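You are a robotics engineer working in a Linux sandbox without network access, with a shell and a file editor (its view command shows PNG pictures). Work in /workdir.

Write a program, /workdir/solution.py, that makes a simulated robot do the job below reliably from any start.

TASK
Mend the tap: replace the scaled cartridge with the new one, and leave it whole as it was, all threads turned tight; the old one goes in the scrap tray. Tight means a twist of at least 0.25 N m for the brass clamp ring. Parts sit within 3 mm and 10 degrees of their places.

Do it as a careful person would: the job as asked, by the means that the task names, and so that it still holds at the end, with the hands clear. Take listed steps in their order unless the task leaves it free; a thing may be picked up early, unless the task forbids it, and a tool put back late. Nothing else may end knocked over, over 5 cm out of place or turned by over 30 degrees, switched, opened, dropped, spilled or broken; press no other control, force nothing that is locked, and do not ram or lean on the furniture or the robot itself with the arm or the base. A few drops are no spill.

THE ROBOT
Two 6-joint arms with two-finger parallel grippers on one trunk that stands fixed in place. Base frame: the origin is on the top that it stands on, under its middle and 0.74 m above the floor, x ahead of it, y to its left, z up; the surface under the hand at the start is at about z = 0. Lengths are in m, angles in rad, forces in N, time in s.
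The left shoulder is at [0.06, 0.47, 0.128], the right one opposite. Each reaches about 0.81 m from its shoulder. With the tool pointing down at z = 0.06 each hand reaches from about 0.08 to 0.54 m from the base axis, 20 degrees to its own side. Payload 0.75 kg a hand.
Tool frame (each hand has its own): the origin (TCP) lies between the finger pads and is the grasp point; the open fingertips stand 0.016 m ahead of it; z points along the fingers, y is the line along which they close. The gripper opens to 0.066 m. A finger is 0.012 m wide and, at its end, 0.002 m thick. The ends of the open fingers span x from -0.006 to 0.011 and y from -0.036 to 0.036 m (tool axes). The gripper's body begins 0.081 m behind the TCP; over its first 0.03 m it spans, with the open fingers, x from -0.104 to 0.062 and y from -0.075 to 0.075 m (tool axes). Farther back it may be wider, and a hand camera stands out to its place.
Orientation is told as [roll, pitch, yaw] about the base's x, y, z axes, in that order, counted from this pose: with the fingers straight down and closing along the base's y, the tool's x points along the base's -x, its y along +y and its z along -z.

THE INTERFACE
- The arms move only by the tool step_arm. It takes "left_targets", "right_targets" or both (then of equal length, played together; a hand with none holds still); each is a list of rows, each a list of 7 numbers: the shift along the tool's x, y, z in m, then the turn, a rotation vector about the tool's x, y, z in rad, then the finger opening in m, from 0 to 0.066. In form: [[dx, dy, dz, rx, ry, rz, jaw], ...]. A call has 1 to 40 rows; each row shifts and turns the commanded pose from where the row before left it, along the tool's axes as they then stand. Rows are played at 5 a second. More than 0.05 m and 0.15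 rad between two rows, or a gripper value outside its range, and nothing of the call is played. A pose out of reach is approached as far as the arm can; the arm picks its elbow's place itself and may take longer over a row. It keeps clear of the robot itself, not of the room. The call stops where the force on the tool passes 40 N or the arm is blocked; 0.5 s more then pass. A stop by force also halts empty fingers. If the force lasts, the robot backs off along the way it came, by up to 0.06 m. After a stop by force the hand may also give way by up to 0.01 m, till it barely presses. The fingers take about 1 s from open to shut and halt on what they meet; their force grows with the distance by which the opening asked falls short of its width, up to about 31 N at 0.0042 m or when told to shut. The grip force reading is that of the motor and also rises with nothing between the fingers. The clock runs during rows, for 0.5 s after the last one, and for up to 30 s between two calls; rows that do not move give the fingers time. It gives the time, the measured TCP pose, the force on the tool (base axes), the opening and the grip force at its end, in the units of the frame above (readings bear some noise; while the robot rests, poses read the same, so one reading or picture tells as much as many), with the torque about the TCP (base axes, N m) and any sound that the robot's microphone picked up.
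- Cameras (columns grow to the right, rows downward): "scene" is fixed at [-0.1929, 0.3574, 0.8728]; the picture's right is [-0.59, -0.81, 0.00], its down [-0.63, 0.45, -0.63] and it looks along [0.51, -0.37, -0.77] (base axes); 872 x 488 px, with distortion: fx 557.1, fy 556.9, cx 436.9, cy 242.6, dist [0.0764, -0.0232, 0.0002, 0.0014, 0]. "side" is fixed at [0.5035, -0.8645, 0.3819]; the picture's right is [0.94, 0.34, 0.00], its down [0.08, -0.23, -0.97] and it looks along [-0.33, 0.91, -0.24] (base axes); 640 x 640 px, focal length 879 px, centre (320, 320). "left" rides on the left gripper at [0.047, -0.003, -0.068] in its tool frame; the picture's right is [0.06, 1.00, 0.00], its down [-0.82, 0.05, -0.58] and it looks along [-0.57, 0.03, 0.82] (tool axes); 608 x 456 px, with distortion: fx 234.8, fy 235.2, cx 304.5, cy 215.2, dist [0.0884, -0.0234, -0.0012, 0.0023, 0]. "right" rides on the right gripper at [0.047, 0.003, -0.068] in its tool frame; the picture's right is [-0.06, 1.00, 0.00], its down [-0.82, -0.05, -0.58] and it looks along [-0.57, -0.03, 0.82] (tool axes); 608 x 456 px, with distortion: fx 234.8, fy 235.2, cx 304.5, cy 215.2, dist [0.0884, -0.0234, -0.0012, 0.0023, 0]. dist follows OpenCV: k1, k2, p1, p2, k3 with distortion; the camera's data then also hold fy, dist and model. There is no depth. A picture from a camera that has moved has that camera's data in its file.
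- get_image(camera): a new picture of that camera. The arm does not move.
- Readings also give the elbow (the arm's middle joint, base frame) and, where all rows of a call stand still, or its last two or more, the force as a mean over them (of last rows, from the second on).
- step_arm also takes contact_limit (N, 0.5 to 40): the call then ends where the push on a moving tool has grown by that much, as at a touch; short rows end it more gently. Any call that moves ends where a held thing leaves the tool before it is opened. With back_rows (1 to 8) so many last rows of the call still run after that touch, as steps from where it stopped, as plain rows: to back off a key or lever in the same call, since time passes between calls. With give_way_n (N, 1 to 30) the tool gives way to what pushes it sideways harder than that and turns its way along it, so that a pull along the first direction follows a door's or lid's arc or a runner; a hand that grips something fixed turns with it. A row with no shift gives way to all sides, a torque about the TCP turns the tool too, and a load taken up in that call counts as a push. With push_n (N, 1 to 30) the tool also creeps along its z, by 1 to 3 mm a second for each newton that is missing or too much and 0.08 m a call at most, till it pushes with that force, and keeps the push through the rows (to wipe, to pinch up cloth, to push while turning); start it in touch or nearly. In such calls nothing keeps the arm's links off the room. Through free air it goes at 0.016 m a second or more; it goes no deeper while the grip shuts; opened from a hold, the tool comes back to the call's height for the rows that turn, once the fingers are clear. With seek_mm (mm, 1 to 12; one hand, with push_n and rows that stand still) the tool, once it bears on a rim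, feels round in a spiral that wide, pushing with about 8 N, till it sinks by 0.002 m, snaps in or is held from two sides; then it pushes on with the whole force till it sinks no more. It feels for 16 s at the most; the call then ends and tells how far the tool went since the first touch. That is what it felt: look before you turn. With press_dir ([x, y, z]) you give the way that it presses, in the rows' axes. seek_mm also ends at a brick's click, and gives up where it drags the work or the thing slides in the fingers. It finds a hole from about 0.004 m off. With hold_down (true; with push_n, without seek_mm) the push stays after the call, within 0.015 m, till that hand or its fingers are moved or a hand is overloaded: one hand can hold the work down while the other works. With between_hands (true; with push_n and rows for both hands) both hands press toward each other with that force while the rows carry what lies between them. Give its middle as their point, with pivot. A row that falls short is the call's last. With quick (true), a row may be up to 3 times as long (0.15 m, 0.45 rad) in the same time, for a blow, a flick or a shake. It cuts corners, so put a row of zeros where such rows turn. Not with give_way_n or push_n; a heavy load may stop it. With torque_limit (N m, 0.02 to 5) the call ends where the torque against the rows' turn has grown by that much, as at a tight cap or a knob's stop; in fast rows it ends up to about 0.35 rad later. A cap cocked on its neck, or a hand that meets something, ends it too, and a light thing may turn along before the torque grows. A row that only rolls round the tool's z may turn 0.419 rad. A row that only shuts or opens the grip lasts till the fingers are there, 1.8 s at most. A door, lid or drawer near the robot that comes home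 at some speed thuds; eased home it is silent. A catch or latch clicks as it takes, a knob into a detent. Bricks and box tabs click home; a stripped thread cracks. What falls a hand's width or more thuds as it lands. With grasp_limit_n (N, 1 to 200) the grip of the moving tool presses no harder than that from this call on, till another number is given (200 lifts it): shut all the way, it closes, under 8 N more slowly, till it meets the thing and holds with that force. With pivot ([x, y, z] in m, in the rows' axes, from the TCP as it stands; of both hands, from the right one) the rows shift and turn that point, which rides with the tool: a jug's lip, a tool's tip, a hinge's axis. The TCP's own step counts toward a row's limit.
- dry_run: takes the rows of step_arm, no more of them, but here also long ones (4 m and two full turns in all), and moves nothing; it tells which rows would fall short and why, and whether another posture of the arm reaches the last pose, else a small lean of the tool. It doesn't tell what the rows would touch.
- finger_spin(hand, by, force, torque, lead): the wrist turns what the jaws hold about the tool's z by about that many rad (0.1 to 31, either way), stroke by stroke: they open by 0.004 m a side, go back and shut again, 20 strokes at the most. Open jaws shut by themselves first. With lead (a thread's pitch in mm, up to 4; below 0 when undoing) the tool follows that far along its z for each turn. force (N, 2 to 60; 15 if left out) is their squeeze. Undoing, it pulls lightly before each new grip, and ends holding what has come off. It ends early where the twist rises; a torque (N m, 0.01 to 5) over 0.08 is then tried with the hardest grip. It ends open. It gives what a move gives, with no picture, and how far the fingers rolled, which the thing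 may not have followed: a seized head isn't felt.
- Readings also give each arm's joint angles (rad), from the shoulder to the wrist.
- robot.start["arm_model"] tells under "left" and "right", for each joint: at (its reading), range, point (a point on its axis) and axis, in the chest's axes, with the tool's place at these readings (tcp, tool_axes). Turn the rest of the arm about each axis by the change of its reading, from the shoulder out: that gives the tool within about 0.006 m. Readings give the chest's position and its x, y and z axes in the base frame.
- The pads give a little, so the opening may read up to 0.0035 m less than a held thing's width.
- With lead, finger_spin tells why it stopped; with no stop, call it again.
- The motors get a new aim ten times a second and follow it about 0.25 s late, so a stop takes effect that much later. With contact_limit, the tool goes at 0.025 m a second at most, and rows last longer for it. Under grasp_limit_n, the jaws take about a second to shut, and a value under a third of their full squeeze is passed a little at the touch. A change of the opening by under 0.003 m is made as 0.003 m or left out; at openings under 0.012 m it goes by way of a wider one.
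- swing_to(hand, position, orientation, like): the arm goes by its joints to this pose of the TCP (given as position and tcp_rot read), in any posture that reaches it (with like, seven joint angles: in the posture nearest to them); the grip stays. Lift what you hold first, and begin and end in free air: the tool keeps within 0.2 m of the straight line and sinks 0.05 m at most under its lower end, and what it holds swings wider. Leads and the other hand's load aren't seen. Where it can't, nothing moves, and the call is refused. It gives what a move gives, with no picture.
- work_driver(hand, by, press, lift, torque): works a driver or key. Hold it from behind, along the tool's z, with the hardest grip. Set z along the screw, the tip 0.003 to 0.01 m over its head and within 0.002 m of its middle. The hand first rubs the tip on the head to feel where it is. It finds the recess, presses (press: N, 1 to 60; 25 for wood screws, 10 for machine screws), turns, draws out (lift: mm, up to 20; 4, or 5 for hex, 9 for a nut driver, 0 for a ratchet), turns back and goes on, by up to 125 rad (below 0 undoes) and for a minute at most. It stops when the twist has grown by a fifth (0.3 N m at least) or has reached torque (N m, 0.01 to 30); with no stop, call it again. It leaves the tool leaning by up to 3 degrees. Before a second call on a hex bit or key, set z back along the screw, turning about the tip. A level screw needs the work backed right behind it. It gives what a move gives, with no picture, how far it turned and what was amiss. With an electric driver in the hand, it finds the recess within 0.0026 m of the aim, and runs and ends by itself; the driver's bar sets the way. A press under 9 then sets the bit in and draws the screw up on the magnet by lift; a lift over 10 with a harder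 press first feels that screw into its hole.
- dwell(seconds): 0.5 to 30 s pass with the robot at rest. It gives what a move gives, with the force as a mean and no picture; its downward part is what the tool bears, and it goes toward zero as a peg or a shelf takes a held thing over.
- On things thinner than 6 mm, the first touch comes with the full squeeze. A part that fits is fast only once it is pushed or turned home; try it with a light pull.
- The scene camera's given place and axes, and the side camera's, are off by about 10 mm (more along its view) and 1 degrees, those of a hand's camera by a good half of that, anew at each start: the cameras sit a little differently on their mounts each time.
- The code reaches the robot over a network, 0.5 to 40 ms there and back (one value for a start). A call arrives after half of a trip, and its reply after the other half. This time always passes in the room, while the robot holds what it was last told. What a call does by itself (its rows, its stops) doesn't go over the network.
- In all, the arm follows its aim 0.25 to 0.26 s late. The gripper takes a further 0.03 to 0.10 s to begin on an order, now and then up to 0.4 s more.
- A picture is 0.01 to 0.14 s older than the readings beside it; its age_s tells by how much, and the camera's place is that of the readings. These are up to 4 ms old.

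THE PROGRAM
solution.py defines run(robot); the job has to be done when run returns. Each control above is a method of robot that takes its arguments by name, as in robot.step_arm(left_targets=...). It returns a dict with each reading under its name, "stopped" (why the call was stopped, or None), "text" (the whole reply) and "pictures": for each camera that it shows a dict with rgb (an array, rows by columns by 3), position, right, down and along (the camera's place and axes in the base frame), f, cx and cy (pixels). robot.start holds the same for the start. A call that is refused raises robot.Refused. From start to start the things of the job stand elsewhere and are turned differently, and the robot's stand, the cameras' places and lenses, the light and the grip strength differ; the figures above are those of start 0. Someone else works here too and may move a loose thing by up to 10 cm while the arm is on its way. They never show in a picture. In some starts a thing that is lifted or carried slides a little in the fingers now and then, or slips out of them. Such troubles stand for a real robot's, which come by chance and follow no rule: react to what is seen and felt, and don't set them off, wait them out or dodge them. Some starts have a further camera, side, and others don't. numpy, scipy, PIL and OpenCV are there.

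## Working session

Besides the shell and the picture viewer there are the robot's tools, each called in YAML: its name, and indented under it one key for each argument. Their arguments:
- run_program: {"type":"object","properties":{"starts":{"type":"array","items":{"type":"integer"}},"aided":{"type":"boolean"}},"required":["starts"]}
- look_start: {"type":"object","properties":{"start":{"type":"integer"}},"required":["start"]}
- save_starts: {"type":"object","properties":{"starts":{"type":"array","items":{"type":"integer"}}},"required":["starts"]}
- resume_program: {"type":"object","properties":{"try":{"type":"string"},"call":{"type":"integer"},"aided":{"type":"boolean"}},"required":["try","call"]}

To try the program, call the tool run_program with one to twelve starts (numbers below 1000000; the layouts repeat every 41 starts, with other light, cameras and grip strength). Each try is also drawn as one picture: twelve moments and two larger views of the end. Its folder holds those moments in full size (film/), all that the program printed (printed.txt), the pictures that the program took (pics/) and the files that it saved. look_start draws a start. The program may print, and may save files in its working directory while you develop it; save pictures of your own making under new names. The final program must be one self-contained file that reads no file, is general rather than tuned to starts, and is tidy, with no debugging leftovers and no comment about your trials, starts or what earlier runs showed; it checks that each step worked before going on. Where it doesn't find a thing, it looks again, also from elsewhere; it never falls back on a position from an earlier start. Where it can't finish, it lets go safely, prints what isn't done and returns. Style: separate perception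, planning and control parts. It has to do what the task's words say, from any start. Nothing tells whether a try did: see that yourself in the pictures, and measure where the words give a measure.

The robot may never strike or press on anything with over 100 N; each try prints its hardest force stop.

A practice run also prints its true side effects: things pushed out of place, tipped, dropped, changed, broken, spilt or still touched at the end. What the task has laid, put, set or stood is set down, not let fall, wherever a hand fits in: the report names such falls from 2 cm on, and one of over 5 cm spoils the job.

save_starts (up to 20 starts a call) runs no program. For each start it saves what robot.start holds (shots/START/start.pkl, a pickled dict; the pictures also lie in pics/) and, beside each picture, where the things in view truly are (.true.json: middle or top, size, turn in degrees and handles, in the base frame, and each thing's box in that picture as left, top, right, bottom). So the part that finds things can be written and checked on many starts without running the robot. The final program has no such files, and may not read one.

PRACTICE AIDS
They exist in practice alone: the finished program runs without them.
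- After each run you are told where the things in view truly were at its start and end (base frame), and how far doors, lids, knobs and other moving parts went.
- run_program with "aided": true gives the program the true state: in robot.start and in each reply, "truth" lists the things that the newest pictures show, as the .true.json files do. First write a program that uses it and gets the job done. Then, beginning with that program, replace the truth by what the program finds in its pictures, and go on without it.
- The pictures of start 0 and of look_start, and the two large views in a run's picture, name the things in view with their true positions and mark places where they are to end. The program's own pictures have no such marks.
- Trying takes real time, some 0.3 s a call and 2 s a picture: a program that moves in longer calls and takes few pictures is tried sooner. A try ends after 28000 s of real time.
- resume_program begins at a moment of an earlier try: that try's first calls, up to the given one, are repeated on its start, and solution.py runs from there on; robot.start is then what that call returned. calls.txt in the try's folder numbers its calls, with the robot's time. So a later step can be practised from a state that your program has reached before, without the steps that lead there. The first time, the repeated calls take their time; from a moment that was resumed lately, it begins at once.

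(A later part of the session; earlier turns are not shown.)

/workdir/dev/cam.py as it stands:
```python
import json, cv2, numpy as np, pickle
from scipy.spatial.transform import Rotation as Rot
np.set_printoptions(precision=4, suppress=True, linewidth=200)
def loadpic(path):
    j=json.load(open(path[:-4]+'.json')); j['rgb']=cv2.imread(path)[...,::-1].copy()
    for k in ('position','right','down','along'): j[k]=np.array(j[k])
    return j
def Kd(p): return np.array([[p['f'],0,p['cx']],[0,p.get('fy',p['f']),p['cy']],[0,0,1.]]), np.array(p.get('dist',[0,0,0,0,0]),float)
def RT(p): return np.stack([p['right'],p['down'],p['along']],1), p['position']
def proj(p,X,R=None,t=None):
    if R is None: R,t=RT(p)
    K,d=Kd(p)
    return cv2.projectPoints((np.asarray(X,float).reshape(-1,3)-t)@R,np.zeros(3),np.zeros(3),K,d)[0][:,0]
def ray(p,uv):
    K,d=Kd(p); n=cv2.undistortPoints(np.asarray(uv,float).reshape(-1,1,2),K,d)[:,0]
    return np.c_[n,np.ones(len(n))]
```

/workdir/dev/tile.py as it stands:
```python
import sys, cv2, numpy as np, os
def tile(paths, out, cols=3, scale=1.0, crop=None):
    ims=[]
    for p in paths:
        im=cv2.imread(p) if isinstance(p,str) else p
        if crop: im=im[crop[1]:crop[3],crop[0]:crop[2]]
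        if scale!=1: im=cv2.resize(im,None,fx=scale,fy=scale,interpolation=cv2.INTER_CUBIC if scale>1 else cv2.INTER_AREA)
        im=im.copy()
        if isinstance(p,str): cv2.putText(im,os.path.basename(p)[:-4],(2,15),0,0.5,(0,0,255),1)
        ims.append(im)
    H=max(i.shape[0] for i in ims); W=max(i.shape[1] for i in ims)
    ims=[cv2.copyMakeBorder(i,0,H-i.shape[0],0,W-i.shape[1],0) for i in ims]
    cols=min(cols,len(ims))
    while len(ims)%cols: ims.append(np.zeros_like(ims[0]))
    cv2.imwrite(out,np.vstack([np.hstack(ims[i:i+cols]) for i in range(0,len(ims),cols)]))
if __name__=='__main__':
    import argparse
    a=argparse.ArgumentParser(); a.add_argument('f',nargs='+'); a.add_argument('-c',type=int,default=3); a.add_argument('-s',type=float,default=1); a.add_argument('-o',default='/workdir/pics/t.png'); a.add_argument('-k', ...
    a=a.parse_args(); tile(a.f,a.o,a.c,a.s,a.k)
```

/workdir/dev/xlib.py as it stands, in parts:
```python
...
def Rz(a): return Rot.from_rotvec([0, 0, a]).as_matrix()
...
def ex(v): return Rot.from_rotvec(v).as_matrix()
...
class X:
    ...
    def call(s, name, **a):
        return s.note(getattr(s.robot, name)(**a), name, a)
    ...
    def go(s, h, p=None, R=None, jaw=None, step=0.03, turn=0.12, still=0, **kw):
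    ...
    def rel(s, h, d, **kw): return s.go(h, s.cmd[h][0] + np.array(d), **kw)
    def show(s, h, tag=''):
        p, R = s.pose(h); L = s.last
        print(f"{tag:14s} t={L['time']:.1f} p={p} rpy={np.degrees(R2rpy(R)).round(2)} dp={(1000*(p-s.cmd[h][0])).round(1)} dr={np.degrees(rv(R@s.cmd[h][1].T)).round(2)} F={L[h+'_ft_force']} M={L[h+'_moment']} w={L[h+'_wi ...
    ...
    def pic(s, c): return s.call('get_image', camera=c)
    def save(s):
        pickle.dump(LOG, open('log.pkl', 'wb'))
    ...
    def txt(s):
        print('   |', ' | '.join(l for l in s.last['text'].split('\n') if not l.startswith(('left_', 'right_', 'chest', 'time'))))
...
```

View /workdir/pics/t.png

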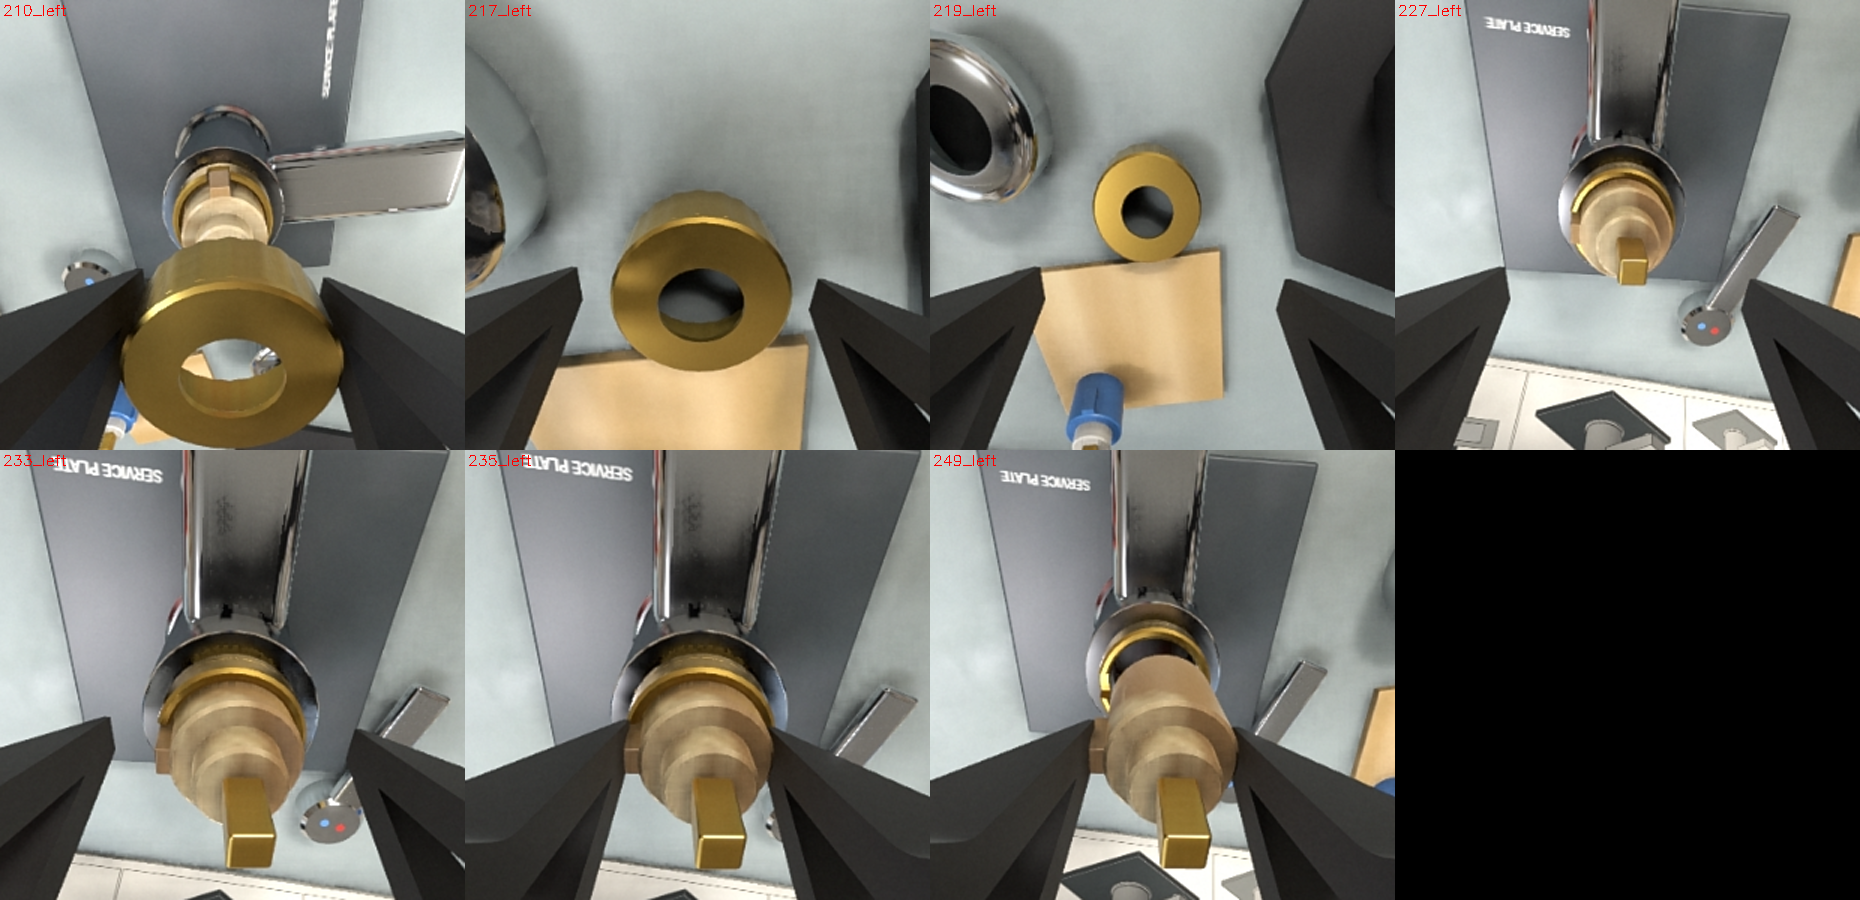

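View /workdir/pics/t2.png

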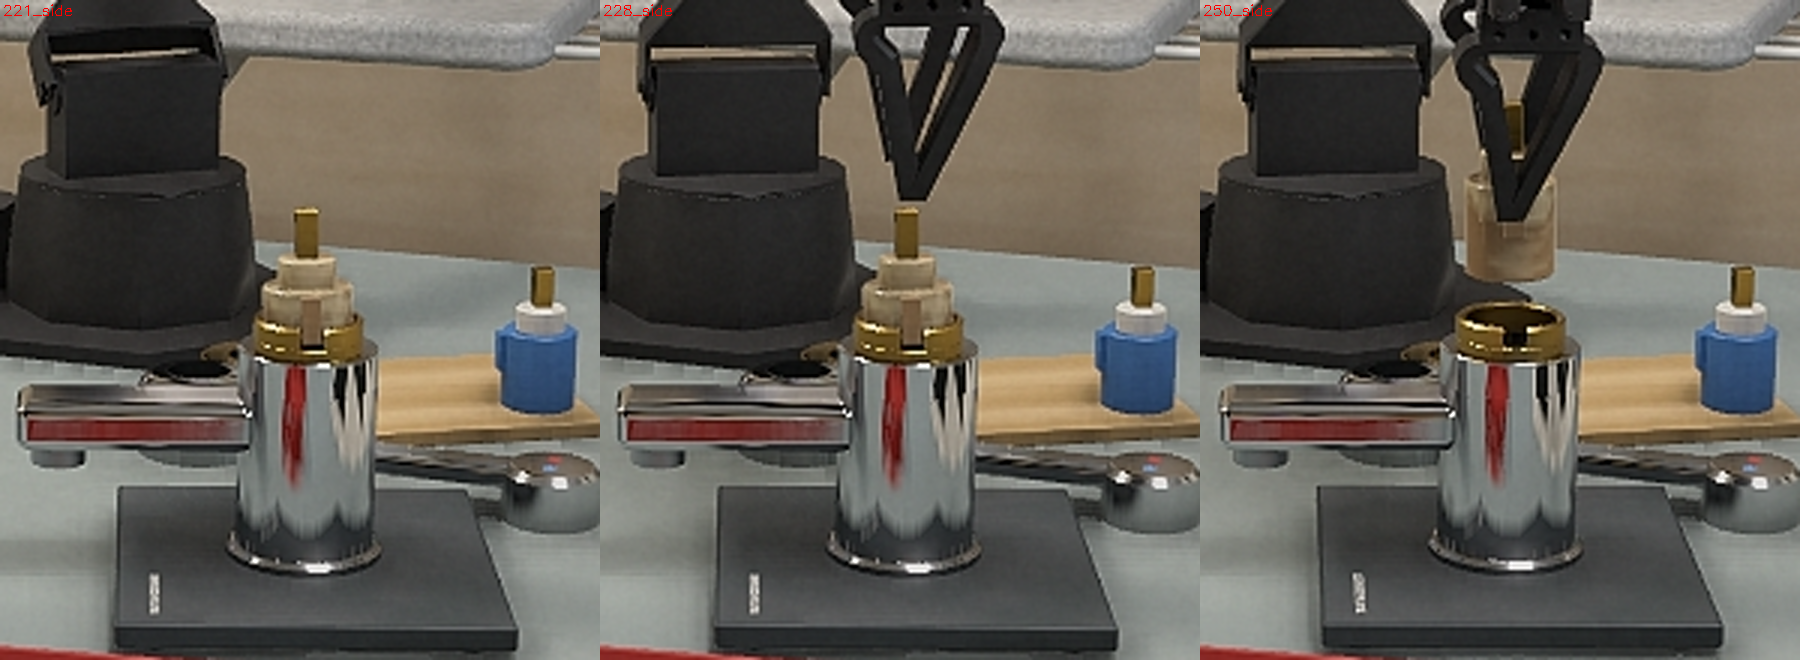

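```bash
cd /workdir/runs/010_start0; python3 - <<'E'
import pickle, numpy as np
np.set_printoptions(precision=4, suppress=True, linewidth=200)
L=pickle.load(open('log.pkl','rb'))
for name,a,r,cmd in L[:10]:
    if name=='get_image': continue
    print(name,len(a.get('left_targets',[])),r['time'],r['left_position'],cmd.get('left',[0])[0],r['left_joint angles'],r['stopped'])
    print('   ',[l for l in r['text'].split('\n') if not l.startswith(('left_', 'right_', 'chest', 'time'))])
E
```

```text
start 0 155.4 [0.2493, 0.1032, 0.1245] 0 [1.096, 0.222, 0.0, 1.63, -0.005, 1.286, 2.827] None
    ["left joints allow a turn about the tool's z of: [5.76, -0.175]"]
step_arm 17 159.3 [0.2492, 0.1023, 0.189] [0.2489 0.1048 0.2061] [1.096, 0.213, 0.0, 1.424, -0.002, 1.543, 2.826] None
    ["left joints allow a turn about the tool's z of: [5.76, -0.175]"]
step_arm 4 160.7 [0.2491, 0.1026, 0.1904] [0.2489 0.1048 0.2061] [1.094, 0.211, 0.0, 1.422, 0.002, 1.545, 1.442] None
    ["left joints allow a turn about the tool's z of: [4.363, -1.571]"]
step_arm 9 163.0 [0.1616, 0.3345, 0.2068] [0.16 0.34 0.21] [0.93, -0.637, 0.0, 2.201, -0.002, 1.578, 1.239] None
    ["left joints allow a turn about the tool's z of: [4.189, -1.745]"]
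step_arm 6 164.8 [0.1635, 0.3365, 0.0415] [0.16 0.34 0.04] [0.915, -0.428, 0.0, 2.662, -0.002, 0.895, 1.225] None
    ["left joints allow a turn about the tool's z of: [0.0, -0.349]"]
step_arm 8 165.7 [0.1632, 0.3371, 0.038] [0.16 0.34 0.01] [0.915, -0.417, 0.0, 2.669, -0.003, 0.88, 1.225] None
    ["left hand out of reach, approached as far as the arm can: row 2 (row 2: the arm would meet the robot's body; short by 0.004 m and 0.0 rad)", "left joints allow a turn about the tool's z of: [0.0, -0.349]"]
step_arm 3 167.5 [0.1634, 0.3359, 0.0384] [0.16 0.34 0.01] [0.916, -0.417, 0.0, 2.667, -0.003, 0.876, 1.236] None
    ["left joints allow a turn about the tool's z of: [0.0, -0.524]"]
step_arm 4 168.9 [0.1611, 0.3397, 0.1204] [0.16 0.34 0.1 ] [0.913, -0.599, 0.0, 2.471, -0.002, 1.278, 1.222] None
    ["left joints allow a turn about the tool's z of: [4.189, -1.745]"]
```

```bash
cd /workdir; python3 - <<'E'
import sys; sys.path.insert(0,'/workdir/dev')
from cam import *
from tile import tile
R0=np.diag([-1.,1,-1])
ims=[]
for s in range(12):
    d=pickle.load(open(f'shots/{s}/start.pkl','rb'))
    for h in ('left','right'):
        p=d['pictures'][h]
        R=Rot.from_euler('xyz',d[h+'_tcp_rot']).as_matrix()@R0
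        Rc,t=RT(p)
        if s<5: print(s,h,R.T@(t-d[h+'_position']),np.degrees(Rot.from_matrix(R.T@Rc).as_euler('xyz')).round(2),p['f'],p['cx'],p['cy'],p['dist'],d[h+'_width'])
        im=p['rgb'][...,::-1].copy()
        P=np.array([[x,y,0.016] for x in (-.006,.006) for y in (-.033,.033)])@R.T+d[h+'_position']
        im=cv2.resize(im,None,fx=2,fy=2,interpolation=cv2.INTER_CUBIC)
        for u in proj(p,P): cv2.circle(im,tuple((u*2+.5).round().astype(int)),2,(0,255,0),-1)
        ims.append(im[320:480,380:840])
tile(ims,'/workdir/pics/t.png',4)
E
```

```text
0 left [ 0.0465 -0.0021 -0.068 ] [-35.17   0.05  86.67] 234.8 304.5 215.2 [ 0.0884 -0.0234 -0.0012  0.0023  0.    ] 0.066
0 right [ 0.0466  0.0019 -0.0681] [-35.21   0.03  93.5 ] 234.8 304.5 215.2 [ 0.0884 -0.0234 -0.0012  0.0023  0.    ] 0.066
1 left [ 0.0461 -0.0032 -0.0681] [-34.98   0.02  86.54] 234.8 304.5 215.2 [ 0.0884 -0.0234 -0.0012  0.0023  0.    ] 0.0659
1 right [ 0.0475  0.0024 -0.068 ] [-34.99   0.02  93.41] 234.8 304.5 215.2 [ 0.0884 -0.0234 -0.0012  0.0023  0.    ] 0.0659
2 left [ 0.0462 -0.0038 -0.0681] [-35.06  -0.05  86.54] 234.8 304.5 215.2 [ 0.0884 -0.0234 -0.0012  0.0023  0.    ] 0.066
2 right [ 0.0479  0.0022 -0.0678] [-35.07  -0.08  93.48] 234.8 304.5 215.2 [ 0.0884 -0.0234 -0.0012  0.0023  0.    ] 0.066
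3 left [ 0.0459 -0.0023 -0.0678] [-35.21   0.09  86.58] 234.8 304.5 215.2 [ 0.0884 -0.0234 -0.0012  0.0023  0.    ] 0.066
3 right [ 0.0472  0.0016 -0.0677] [-35.2    0.11  93.43] 234.8 304.5 215.2 [ 0.0884 -0.0234 -0.0012  0.0023  0.    ] 0.066
4 left [ 0.0463 -0.0032 -0.0682] [-35.02   0.12  86.59] 234.8 304.5 215.2 [ 0.0884 -0.0234 -0.0012  0.0023  0.    ] 0.0661
4 right [ 0.0475  0.0027 -0.0677] [-35.02   0.01  93.47] 234.8 304.5 215.2 [ 0.0884 -0.0234 -0.0012  0.0023  0.    ] 0.0661
```

View /workdir/pics/t.png

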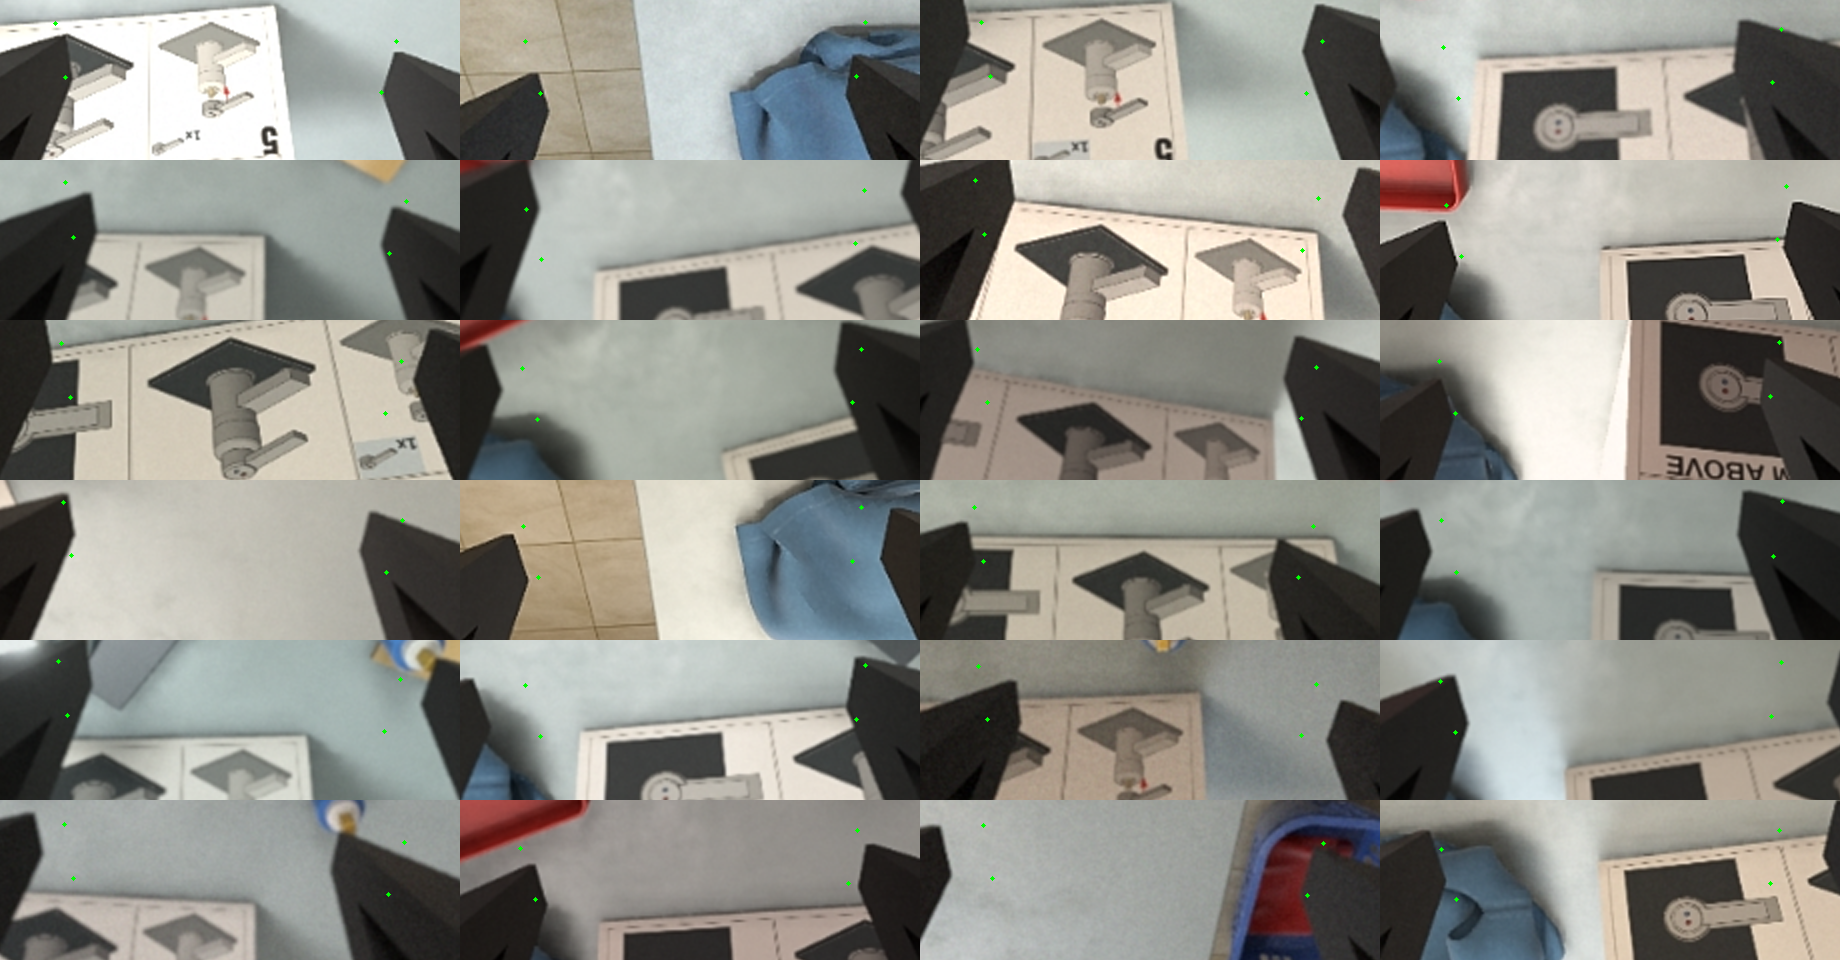

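```bash
cd /workdir && df -h . | tail -1 && cat > dev/e7.py <<'E'
def run(robot):
    x = X(robot)
    Z = np.array([0, 0, 1.])
    c = np.array(x.truth['chrome dome']['centre']); c[2] = 0
    sh = {'left': np.array([0.06, 0.47, 0]), 'right': np.array([0.06, -0.47, 0])}
    rng = np.random.default_rng(1)
    first = [True]
    def tryg(h, p, R):
        rows = x.rows(h, np.array(p), R, x.jaw[h], 0.14, 0.4)
        t0 = time.time()
        r = robot.dry_run(**{h + '_targets': rows})
        bad = 'short' in r['text'] and 'no row' not in r['text']
        if first[0] or bad: print('DRY', round(time.time() - t0, 2), {k: v for k, v in r.items() if k not in ('truth', 'text')})
        first[0] = False
        if bad: return False
        x.go(h, p, R, step=0.04, turn=0.14, still=1); x.pic(h)
        return True
    def home(h):
        sg = 1 if h == 'left' else -1
        x.go(h, [0.3, sg * 0.36, 0.28], Rz(-sg * 0.4) @ R0)
    home('left'); home('right')
    for h in ('left', 'right'):
        sg = 1 if h == 'left' else -1
        for j in (0.066, 0.045, 0.025, 0.0):
            x.go(h, jaw=j, still=2); x.pic(h)
        x.go(h, jaw=0.066)
        d = c - sh[h]; az = np.arctan2(d[1], d[0]); dist = np.linalg.norm(d); u = d / dist; v = np.cross(Z, u)
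        print(h, 'dist', dist)
        back = max(0, dist - 0.50)
        for z in (0.2,):
            for a in (0, 60, 120, 165, 100, 30, -30, -90, -150):
                tryg(h, c - back * u + z * Z, Rz(az + np.radians(a)) @ R0)
            x.go(h, R=Rz(az - 1.0) @ R0)
        for k in range(14):
            p = c - (back + rng.uniform(0.0, 0.12)) * u + rng.uniform(-0.04, 0.08) * sg * v + rng.uniform(0.21, 0.26) * Z
            dd = c - p
            R = ex(v * rng.uniform(-0.5, 0.1)) @ ex(u * rng.uniform(-0.25, 0.25)) @ Rz(az + rng.uniform(-0.6, 0.6)) @ R0
            tryg(h, p, R)
        for (dx, dy) in ((0.0, 0.2), (0.08, 0.19), (-0.03, 0.25), (0.03, 0.3)):
            for z in (0.16, 0.11):
                p = c + np.array([dx, sg * dy, z]); p[0] = min(p[0], 0.32)
                dd = c - p
                tryg(h, p, Rz(np.arctan2(dd[1], dd[0]) + sg * 0.7) @ R0)
        x.rel(h, 0.1 * Z)
        home(h)
    r = x.call('swing_to', hand='left', position=[0.3, 0.3, 0.25], orientation=[0, 0, -1.0]); x.txt()
    x.cmd['left'] = (np.array([0.3, 0.3, 0.25]), Rz(-1.0) @ R0); x.show('left', 'swing')
    x.go('left', still=2); x.show('left', 'still')
    x.save()
E
cat dev/xlib.py dev/e7.py > solution.py
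```

```text
/dev/vda        252G  2.0G   80G   3% /
```

run_program:
  starts: [1,8,14,37]
  aided: true

```text
start 1: the program ran to its end; ended at 140 s after 214 calls; force stops 0; side effects: none; picture: runs/011_start1/film.png
truly, at the start (base frame, m): spare basin tap middle [0.255, 0.03, 0.055], turned -47.0 degrees; new cartridge middle [0.302, 0.287, 0.042], turned 96.0 degrees; chrome dome middle [0.269, 0.043, 0.117], turned -47.0 degrees; chrome lever middle [0.24, 0.016, 0.15], turned -47.0 degrees; scrap top [0.287, -0.262, 0.004], turned -112.0 degrees; cartridge board middle [0.251, 0.252, 0.004], turned -116.0 degrees; scrap tray middle [0.287, -0.262, 0.018], turned -112.0 degrees; tap leaflet middle [0.528, 0.009, 0.133], turned -88.0 degrees
truly, at the end (base frame, m): spare basin tap middle [0.255, 0.03, 0.055], turned -47.0 degrees; new cartridge middle [0.302, 0.287, 0.042], turned 96.0 degrees; chrome dome middle [0.269, 0.043, 0.117], turned -47.0 degrees; chrome lever middle [0.24, 0.016, 0.15], turned -47.0 degrees; scrap top [0.287, -0.262, 0.004], turned -112.0 degrees; cartridge board middle [0.251, 0.252, 0.004], turned -116.0 degrees; scrap tray middle [0.287, -0.262, 0.018], turned -112.0 degrees; blue shorts middle [0.539, -0.349, 0.033], its own corners (two of the hem, then the upper outer ends) [[0.493, -0.339, 0.001], [0.502, -0.469, 0.001], [0.607, -0.467, 0.006], [0.632, -0.319, 0.002]], the middle of its top edge [0.559, -0.425, 0.001], 18% lying open; tap leaflet middle [0.528, 0.009, 0.133], turned -88.0 degrees
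left dist 0.47540509042289397
DRY 0.35 {'stopped': None, 'every row is in reach': '', 'pictures': {}}
right dist 0.5539404300103036
   | 
swing          t=139.2 p=[0.3    0.301  0.2507] rpy=[ -0.23   0.23 -56.72] dp=[0.  1.  0.7] dr=[0.07 0.32 0.57] F=[1.0, -0.7, 6.6] M=[0.18, 0.3, 0.05] w=0.0659 g=0.2 stop=None
still          t=140.4 p=[0.3001 0.301  0.2502] rpy=[ -0.17   0.11 -57.01] dp=[0.1 1.  0.2] dr=[0.   0.21 0.29] F=[0.7, 0.3, 6.4] M=[0.2, 0.26, 0.05] w=0.0659 g=0.1 stop=None

start 8: the program ran to its end; ended at 139 s after 214 calls; force stops 0; side effects: none; picture: runs/011_start8/film.png
truly, at the start (base frame, m): spare basin tap middle [0.306, -0.019, 0.055], turned -38.0 degrees; new cartridge middle [0.349, 0.225, 0.042], turned -112.0 degrees; chrome dome middle [0.318, -0.003, 0.117], turned -38.0 degrees; chrome lever middle [0.294, -0.034, 0.15], turned -38.0 degrees; scrap top [0.301, -0.346, 0.004], turned -58.0 degrees; tap leaflet middle [0.559, -0.036, 0.133], turned -86.0 degrees; scrap tray middle [0.301, -0.346, 0.018], turned -58.0 degrees; cartridge board middle [0.337, 0.284, 0.004], turned -108.0 degrees; blue shorts middle [0.539, -0.399, 0.033], its own corners (two of the hem, then the upper outer ends) [[0.493, -0.389, 0.001], [0.502, -0.519, 0.001], [0.607, -0.517, 0.006], [0.632, -0.369, 0.002]], the middle of its top edge [0.559, -0.475, 0.001], 18% lying open
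truly, at the end (base frame, m): spare basin tap middle [0.306, -0.019, 0.055], turned -38.0 degrees; new cartridge middle [0.349, 0.225, 0.042], turned -112.0 degrees; chrome dome middle [0.318, -0.003, 0.117], turned -38.0 degrees; chrome lever middle [0.294, -0.034, 0.15], turned -38.0 degrees; scrap top [0.301, -0.346, 0.004], turned -58.0 degrees; cartridge board middle [0.337, 0.284, 0.004], turned -108.0 degrees; scrap tray middle [0.301, -0.346, 0.018], turned -58.0 degrees; blue shorts middle [0.539, -0.399, 0.033], its own corners (two of the hem, then the upper outer ends) [[0.493, -0.389, 0.001], [0.502, -0.519, 0.001], [0.607, -0.517, 0.006], [0.632, -0.369, 0.002]], the middle of its top edge [0.559, -0.475, 0.001], 18% lying open
left dist 0.5387884557040917
DRY 0.37 {'stopped': None, 'every row is in reach': '', 'pictures': {}}
right dist 0.5335288183406778
   | 
swing          t=138.3 p=[0.2999 0.3017 0.2516] rpy=[ -0.06   0.   -56.49] dp=[-0.1  1.7  1.6] dr=[-0.03  0.05  0.8 ] F=[1.5, -0.3, 7.3] M=[0.24, 0.36, 0.0] w=0.0655 g=0.0 stop=None
still          t=139.4 p=[0.2999 0.3017 0.2507] rpy=[ -0.11   0.11 -56.89] dp=[-0.1  1.7  0.7] dr=[0.03 0.16 0.4 ] F=[0.1, 0.0, 6.9] M=[0.26, 0.3, 0.01] w=0.0655 g=0.0 stop=None

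start 14: the program ran to its end; ended at 146 s after 214 calls; force stops 0; side effects: none; picture: runs/011_start14/film.png
truly, at the start (base frame, m): spare basin tap middle [0.293, -0.04, 0.055], turned -132.0 degrees; new cartridge middle [0.259, 0.317, 0.042], turned -11.0 degrees; chrome dome middle [0.308, -0.053, 0.117], turned -132.0 degrees; chrome lever middle [0.278, -0.026, 0.15], turned -132.0 degrees; scrap top [0.288, -0.361, 0.004], turned -79.0 degrees; scrap tray middle [0.288, -0.361, 0.018], turned -79.0 degrees; cartridge board middle [0.242, 0.26, 0.004], turned -64.0 degrees; tap leaflet middle [0.547, -0.021, 0.133], turned -91.0 degrees; blue shorts middle [0.539, -0.399, 0.033], its own corners (two of the hem, then the upper outer ends) [[0.493, -0.389, 0.001], [0.502, -0.519, 0.001], [0.607, -0.517, 0.006], [0.632, -0.369, 0.002]], the middle of its top edge [0.559, -0.475, 0.001], 18% lying open
truly, at the end (base frame, m): spare basin tap middle [0.293, -0.04, 0.055], turned -132.0 degrees; new cartridge middle [0.259, 0.317, 0.042], turned -11.0 degrees; chrome dome middle [0.308, -0.053, 0.117], turned -132.0 degrees; chrome lever middle [0.278, -0.026, 0.15], turned -132.0 degrees; scrap top [0.288, -0.361, 0.004], turned -79.0 degrees; cartridge board middle [0.242, 0.26, 0.004], turned -64.0 degrees; scrap tray middle [0.288, -0.361, 0.018], turned -79.0 degrees; blue shorts middle [0.539, -0.399, 0.033], its own corners (two of the hem, then the upper outer ends) [[0.493, -0.389, 0.001], [0.502, -0.519, 0.001], [0.607, -0.517, 0.006], [0.632, -0.369, 0.002]], the middle of its top edge [0.559, -0.475, 0.001], 18% lying open; tap leaflet middle [0.547, -0.021, 0.133], turned -91.0 degrees
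left dist 0.5788203520955358
DRY 0.35 {'stopped': None, 'every row is in reach': '', 'pictures': {}}
right dist 0.485173164962779
   | 
swing          t=145.0 p=[0.299  0.3012 0.2512] rpy=[ -0.11   0.29 -56.72] dp=[-1.   1.2  1.2] dr=[0.18 0.25 0.57] F=[1.7, -0.8, 6.9] M=[0.16, 0.38, 0.02] w=0.066 g=0.0 stop=None
still          t=146.2 p=[0.2989 0.3008 0.2504] rpy=[ -0.11   0.29 -56.78] dp=[-1.1  0.8  0.4] dr=[0.18 0.25 0.52] F=[0.4, -0.1, 6.9] M=[0.22, 0.39, 0.02] w=0.066 g=0.1 stop=None

start 37: the program ran to its end; ended at 139 s after 214 calls; force stops 0; side effects: none; picture: runs/011_start37/film.png
truly, at the start (base frame, m): spare basin tap middle [0.314, 0.144, 0.055], turned -90.0 degrees; new cartridge middle [0.221, 0.409, 0.034], turned 8.0 degrees; chrome dome middle [0.334, 0.143, 0.117], turned -90.0 degrees; chrome lever middle [0.294, 0.144, 0.15], turned -90.0 degrees; scrap top [0.276, -0.145, 0.004], turned -64.0 degrees; cartridge board middle [0.367, 0.353, 0.004], turned -119.0 degrees; blue shorts middle [0.539, -0.299, 0.033], its own corners (two of the hem, then the upper outer ends) [[0.493, -0.289, 0.001], [0.502, -0.419, 0.001], [0.607, -0.417, 0.006], [0.632, -0.269, 0.002]], the middle of its top edge [0.559, -0.375, 0.001], 18% lying open
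truly, at the end (base frame, m): spare basin tap middle [0.314, 0.144, 0.055], turned -90.0 degrees; new cartridge middle [0.221, 0.409, 0.034], turned 8.0 degrees; chrome dome middle [0.334, 0.143, 0.117], turned -90.0 degrees; chrome lever middle [0.294, 0.144, 0.15], turned -90.0 degrees; scrap top [0.276, -0.145, 0.004], turned -64.0 degrees; cartridge board middle [0.367, 0.353, 0.004], turned -119.0 degrees; scrap tray middle [0.276, -0.145, 0.018], turned -64.0 degrees; blue shorts middle [0.539, -0.299, 0.033], its own corners (two of the hem, then the upper outer ends) [[0.493, -0.289, 0.001], [0.502, -0.419, 0.001], [0.607, -0.417, 0.006], [0.632, -0.269, 0.002]], the middle of its top edge [0.559, -0.375, 0.001], 18% lying open; tap leaflet middle [0.557, 0.034, 0.133], turned -86.0 degrees
left dist 0.4266204402041702
DRY 0.07 {'stopped': None, 'every row is in reach': '', 'pictures': {}}
right dist 0.6714499236726444
   | 
swing          t=137.6 p=[0.2999 0.3014 0.2516] rpy=[ -0.11  -0.11 -56.67] dp=[-0.1  1.4  1.6] dr=[-0.16  0.03  0.63] F=[1.2, 0.1, 5.8] M=[0.16, 0.24, 0.0] w=0.066 g=0.1 stop=None
still          t=138.7 p=[0.3003 0.3013 0.2502] rpy=[ -0.11   0.11 -57.01] dp=[0.3 1.3 0.2] dr=[0.03 0.16 0.29] F=[-1.1, 2.2, 4.3] M=[0.14, 0.22, 0.06] w=0.066 g=0.1 stop=None
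```

```bash
cd /workdir/runs; ls; cat 011*/printed.txt | cut -c1-500 | head -30
```

```text
004_start0
005_start0
006_start0
007_start0
008_start0
009_start0
010_start0
011_start1
011_start14
011_start37
011_start8
left dist 0.47540509042289397
DRY 0.35 {'stopped': None, 'every row is in reach': '', 'pictures': {}}
right dist 0.5539404300103036
   | 
swing          t=139.2 p=[0.3    0.301  0.2507] rpy=[ -0.23   0.23 -56.72] dp=[0.  1.  0.7] dr=[0.07 0.32 0.57] F=[1.0, -0.7, 6.6] M=[0.18, 0.3, 0.05] w=0.0659 g=0.2 stop=None
still          t=140.4 p=[0.3001 0.301  0.2502] rpy=[ -0.17   0.11 -57.01] dp=[0.1 1.  0.2] dr=[0.   0.21 0.29] F=[0.7, 0.3, 6.4] M=[0.2, 0.26, 0.05] w=0.0659 g=0.1 stop=None
left dist 0.5788203520955358
DRY 0.35 {'stopped': None, 'every row is in reach': '', 'pictures': {}}
right dist 0.485173164962779
   | 
swing          t=145.0 p=[0.299  0.3012 0.2512] rpy=[ -0.11   0.29 -56.72] dp=[-1.   1.2  1.2] dr=[0.18 0.25 0.57] F=[1.7, -0.8, 6.9] M=[0.16, 0.38, 0.02] w=0.066 g=0.0 stop=None
still          t=146.2 p=[0.2989 0.3008 0.2504] rpy=[ -0.11   0.29 -56.78] dp=[-1.1  0.8  0.4] dr=[0.18 0.25 0.52] F=[0.4, -0.1, 6.9] M=[0.22, 0.39, 0.02] w=0.066 g=0.1 stop=None
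left dist 0.4266204402041702
DRY 0.07 {'stopped': None, 'every row is in reach': '', 'pictures': {}}
right dist 0.6714499236726444
   | 
swing          t=137.6 p=[0.2999 0.3014 0.2516] rpy=[ -0.11  -0.11 -56.67] dp=[-0.1  1.4  1.6] dr=[-0.16  0.03  0.63] F=[1.2, 0.1, 5.8] M=[0.16, 0.24, 0.0] w=0.066 g=0.1 stop=None
still          t=138.7 p=[0.3003 0.3013 0.2502] rpy=[ -0.11   0.11 -57.01] dp=[0.3 1.3 0.2] dr=[0.03 0.16 0.29] F=[-1.1, 2.2, 4.3] M=[0.14, 0.22, 0.06] w=0.066 g=0.1 stop=None
left dist 0.5387884557040917
DRY 0.37 {'stopped': None, 'every row is in reach': '', 'pictures': {}}
right dist 0.5335288183406778
   | 
swing          t=138.3 p=[0.2999 0.3017 0.2516] rpy=[ -0.06   0.   -56.49] dp=[-0.1  1.7  1.6] dr=[-0.03  0.05  0.8 ] F=[1.5, -0.3, 7.3] M=[0.24, 0.36, 0.0] w=0.0655 g=0.0 stop=None
still          t=139.4 p=[0.2999 0.3017 0.2507] rpy=[ -0.11   0.11 -56.89] dp=[-0.1  1.7  0.7] dr=[0.03 0.16 0.4 ] F=[0.1, 0.0, 6.9] M=[0.26, 0.3, 0.01] w=0.0655 g=0.0 stop=None
```

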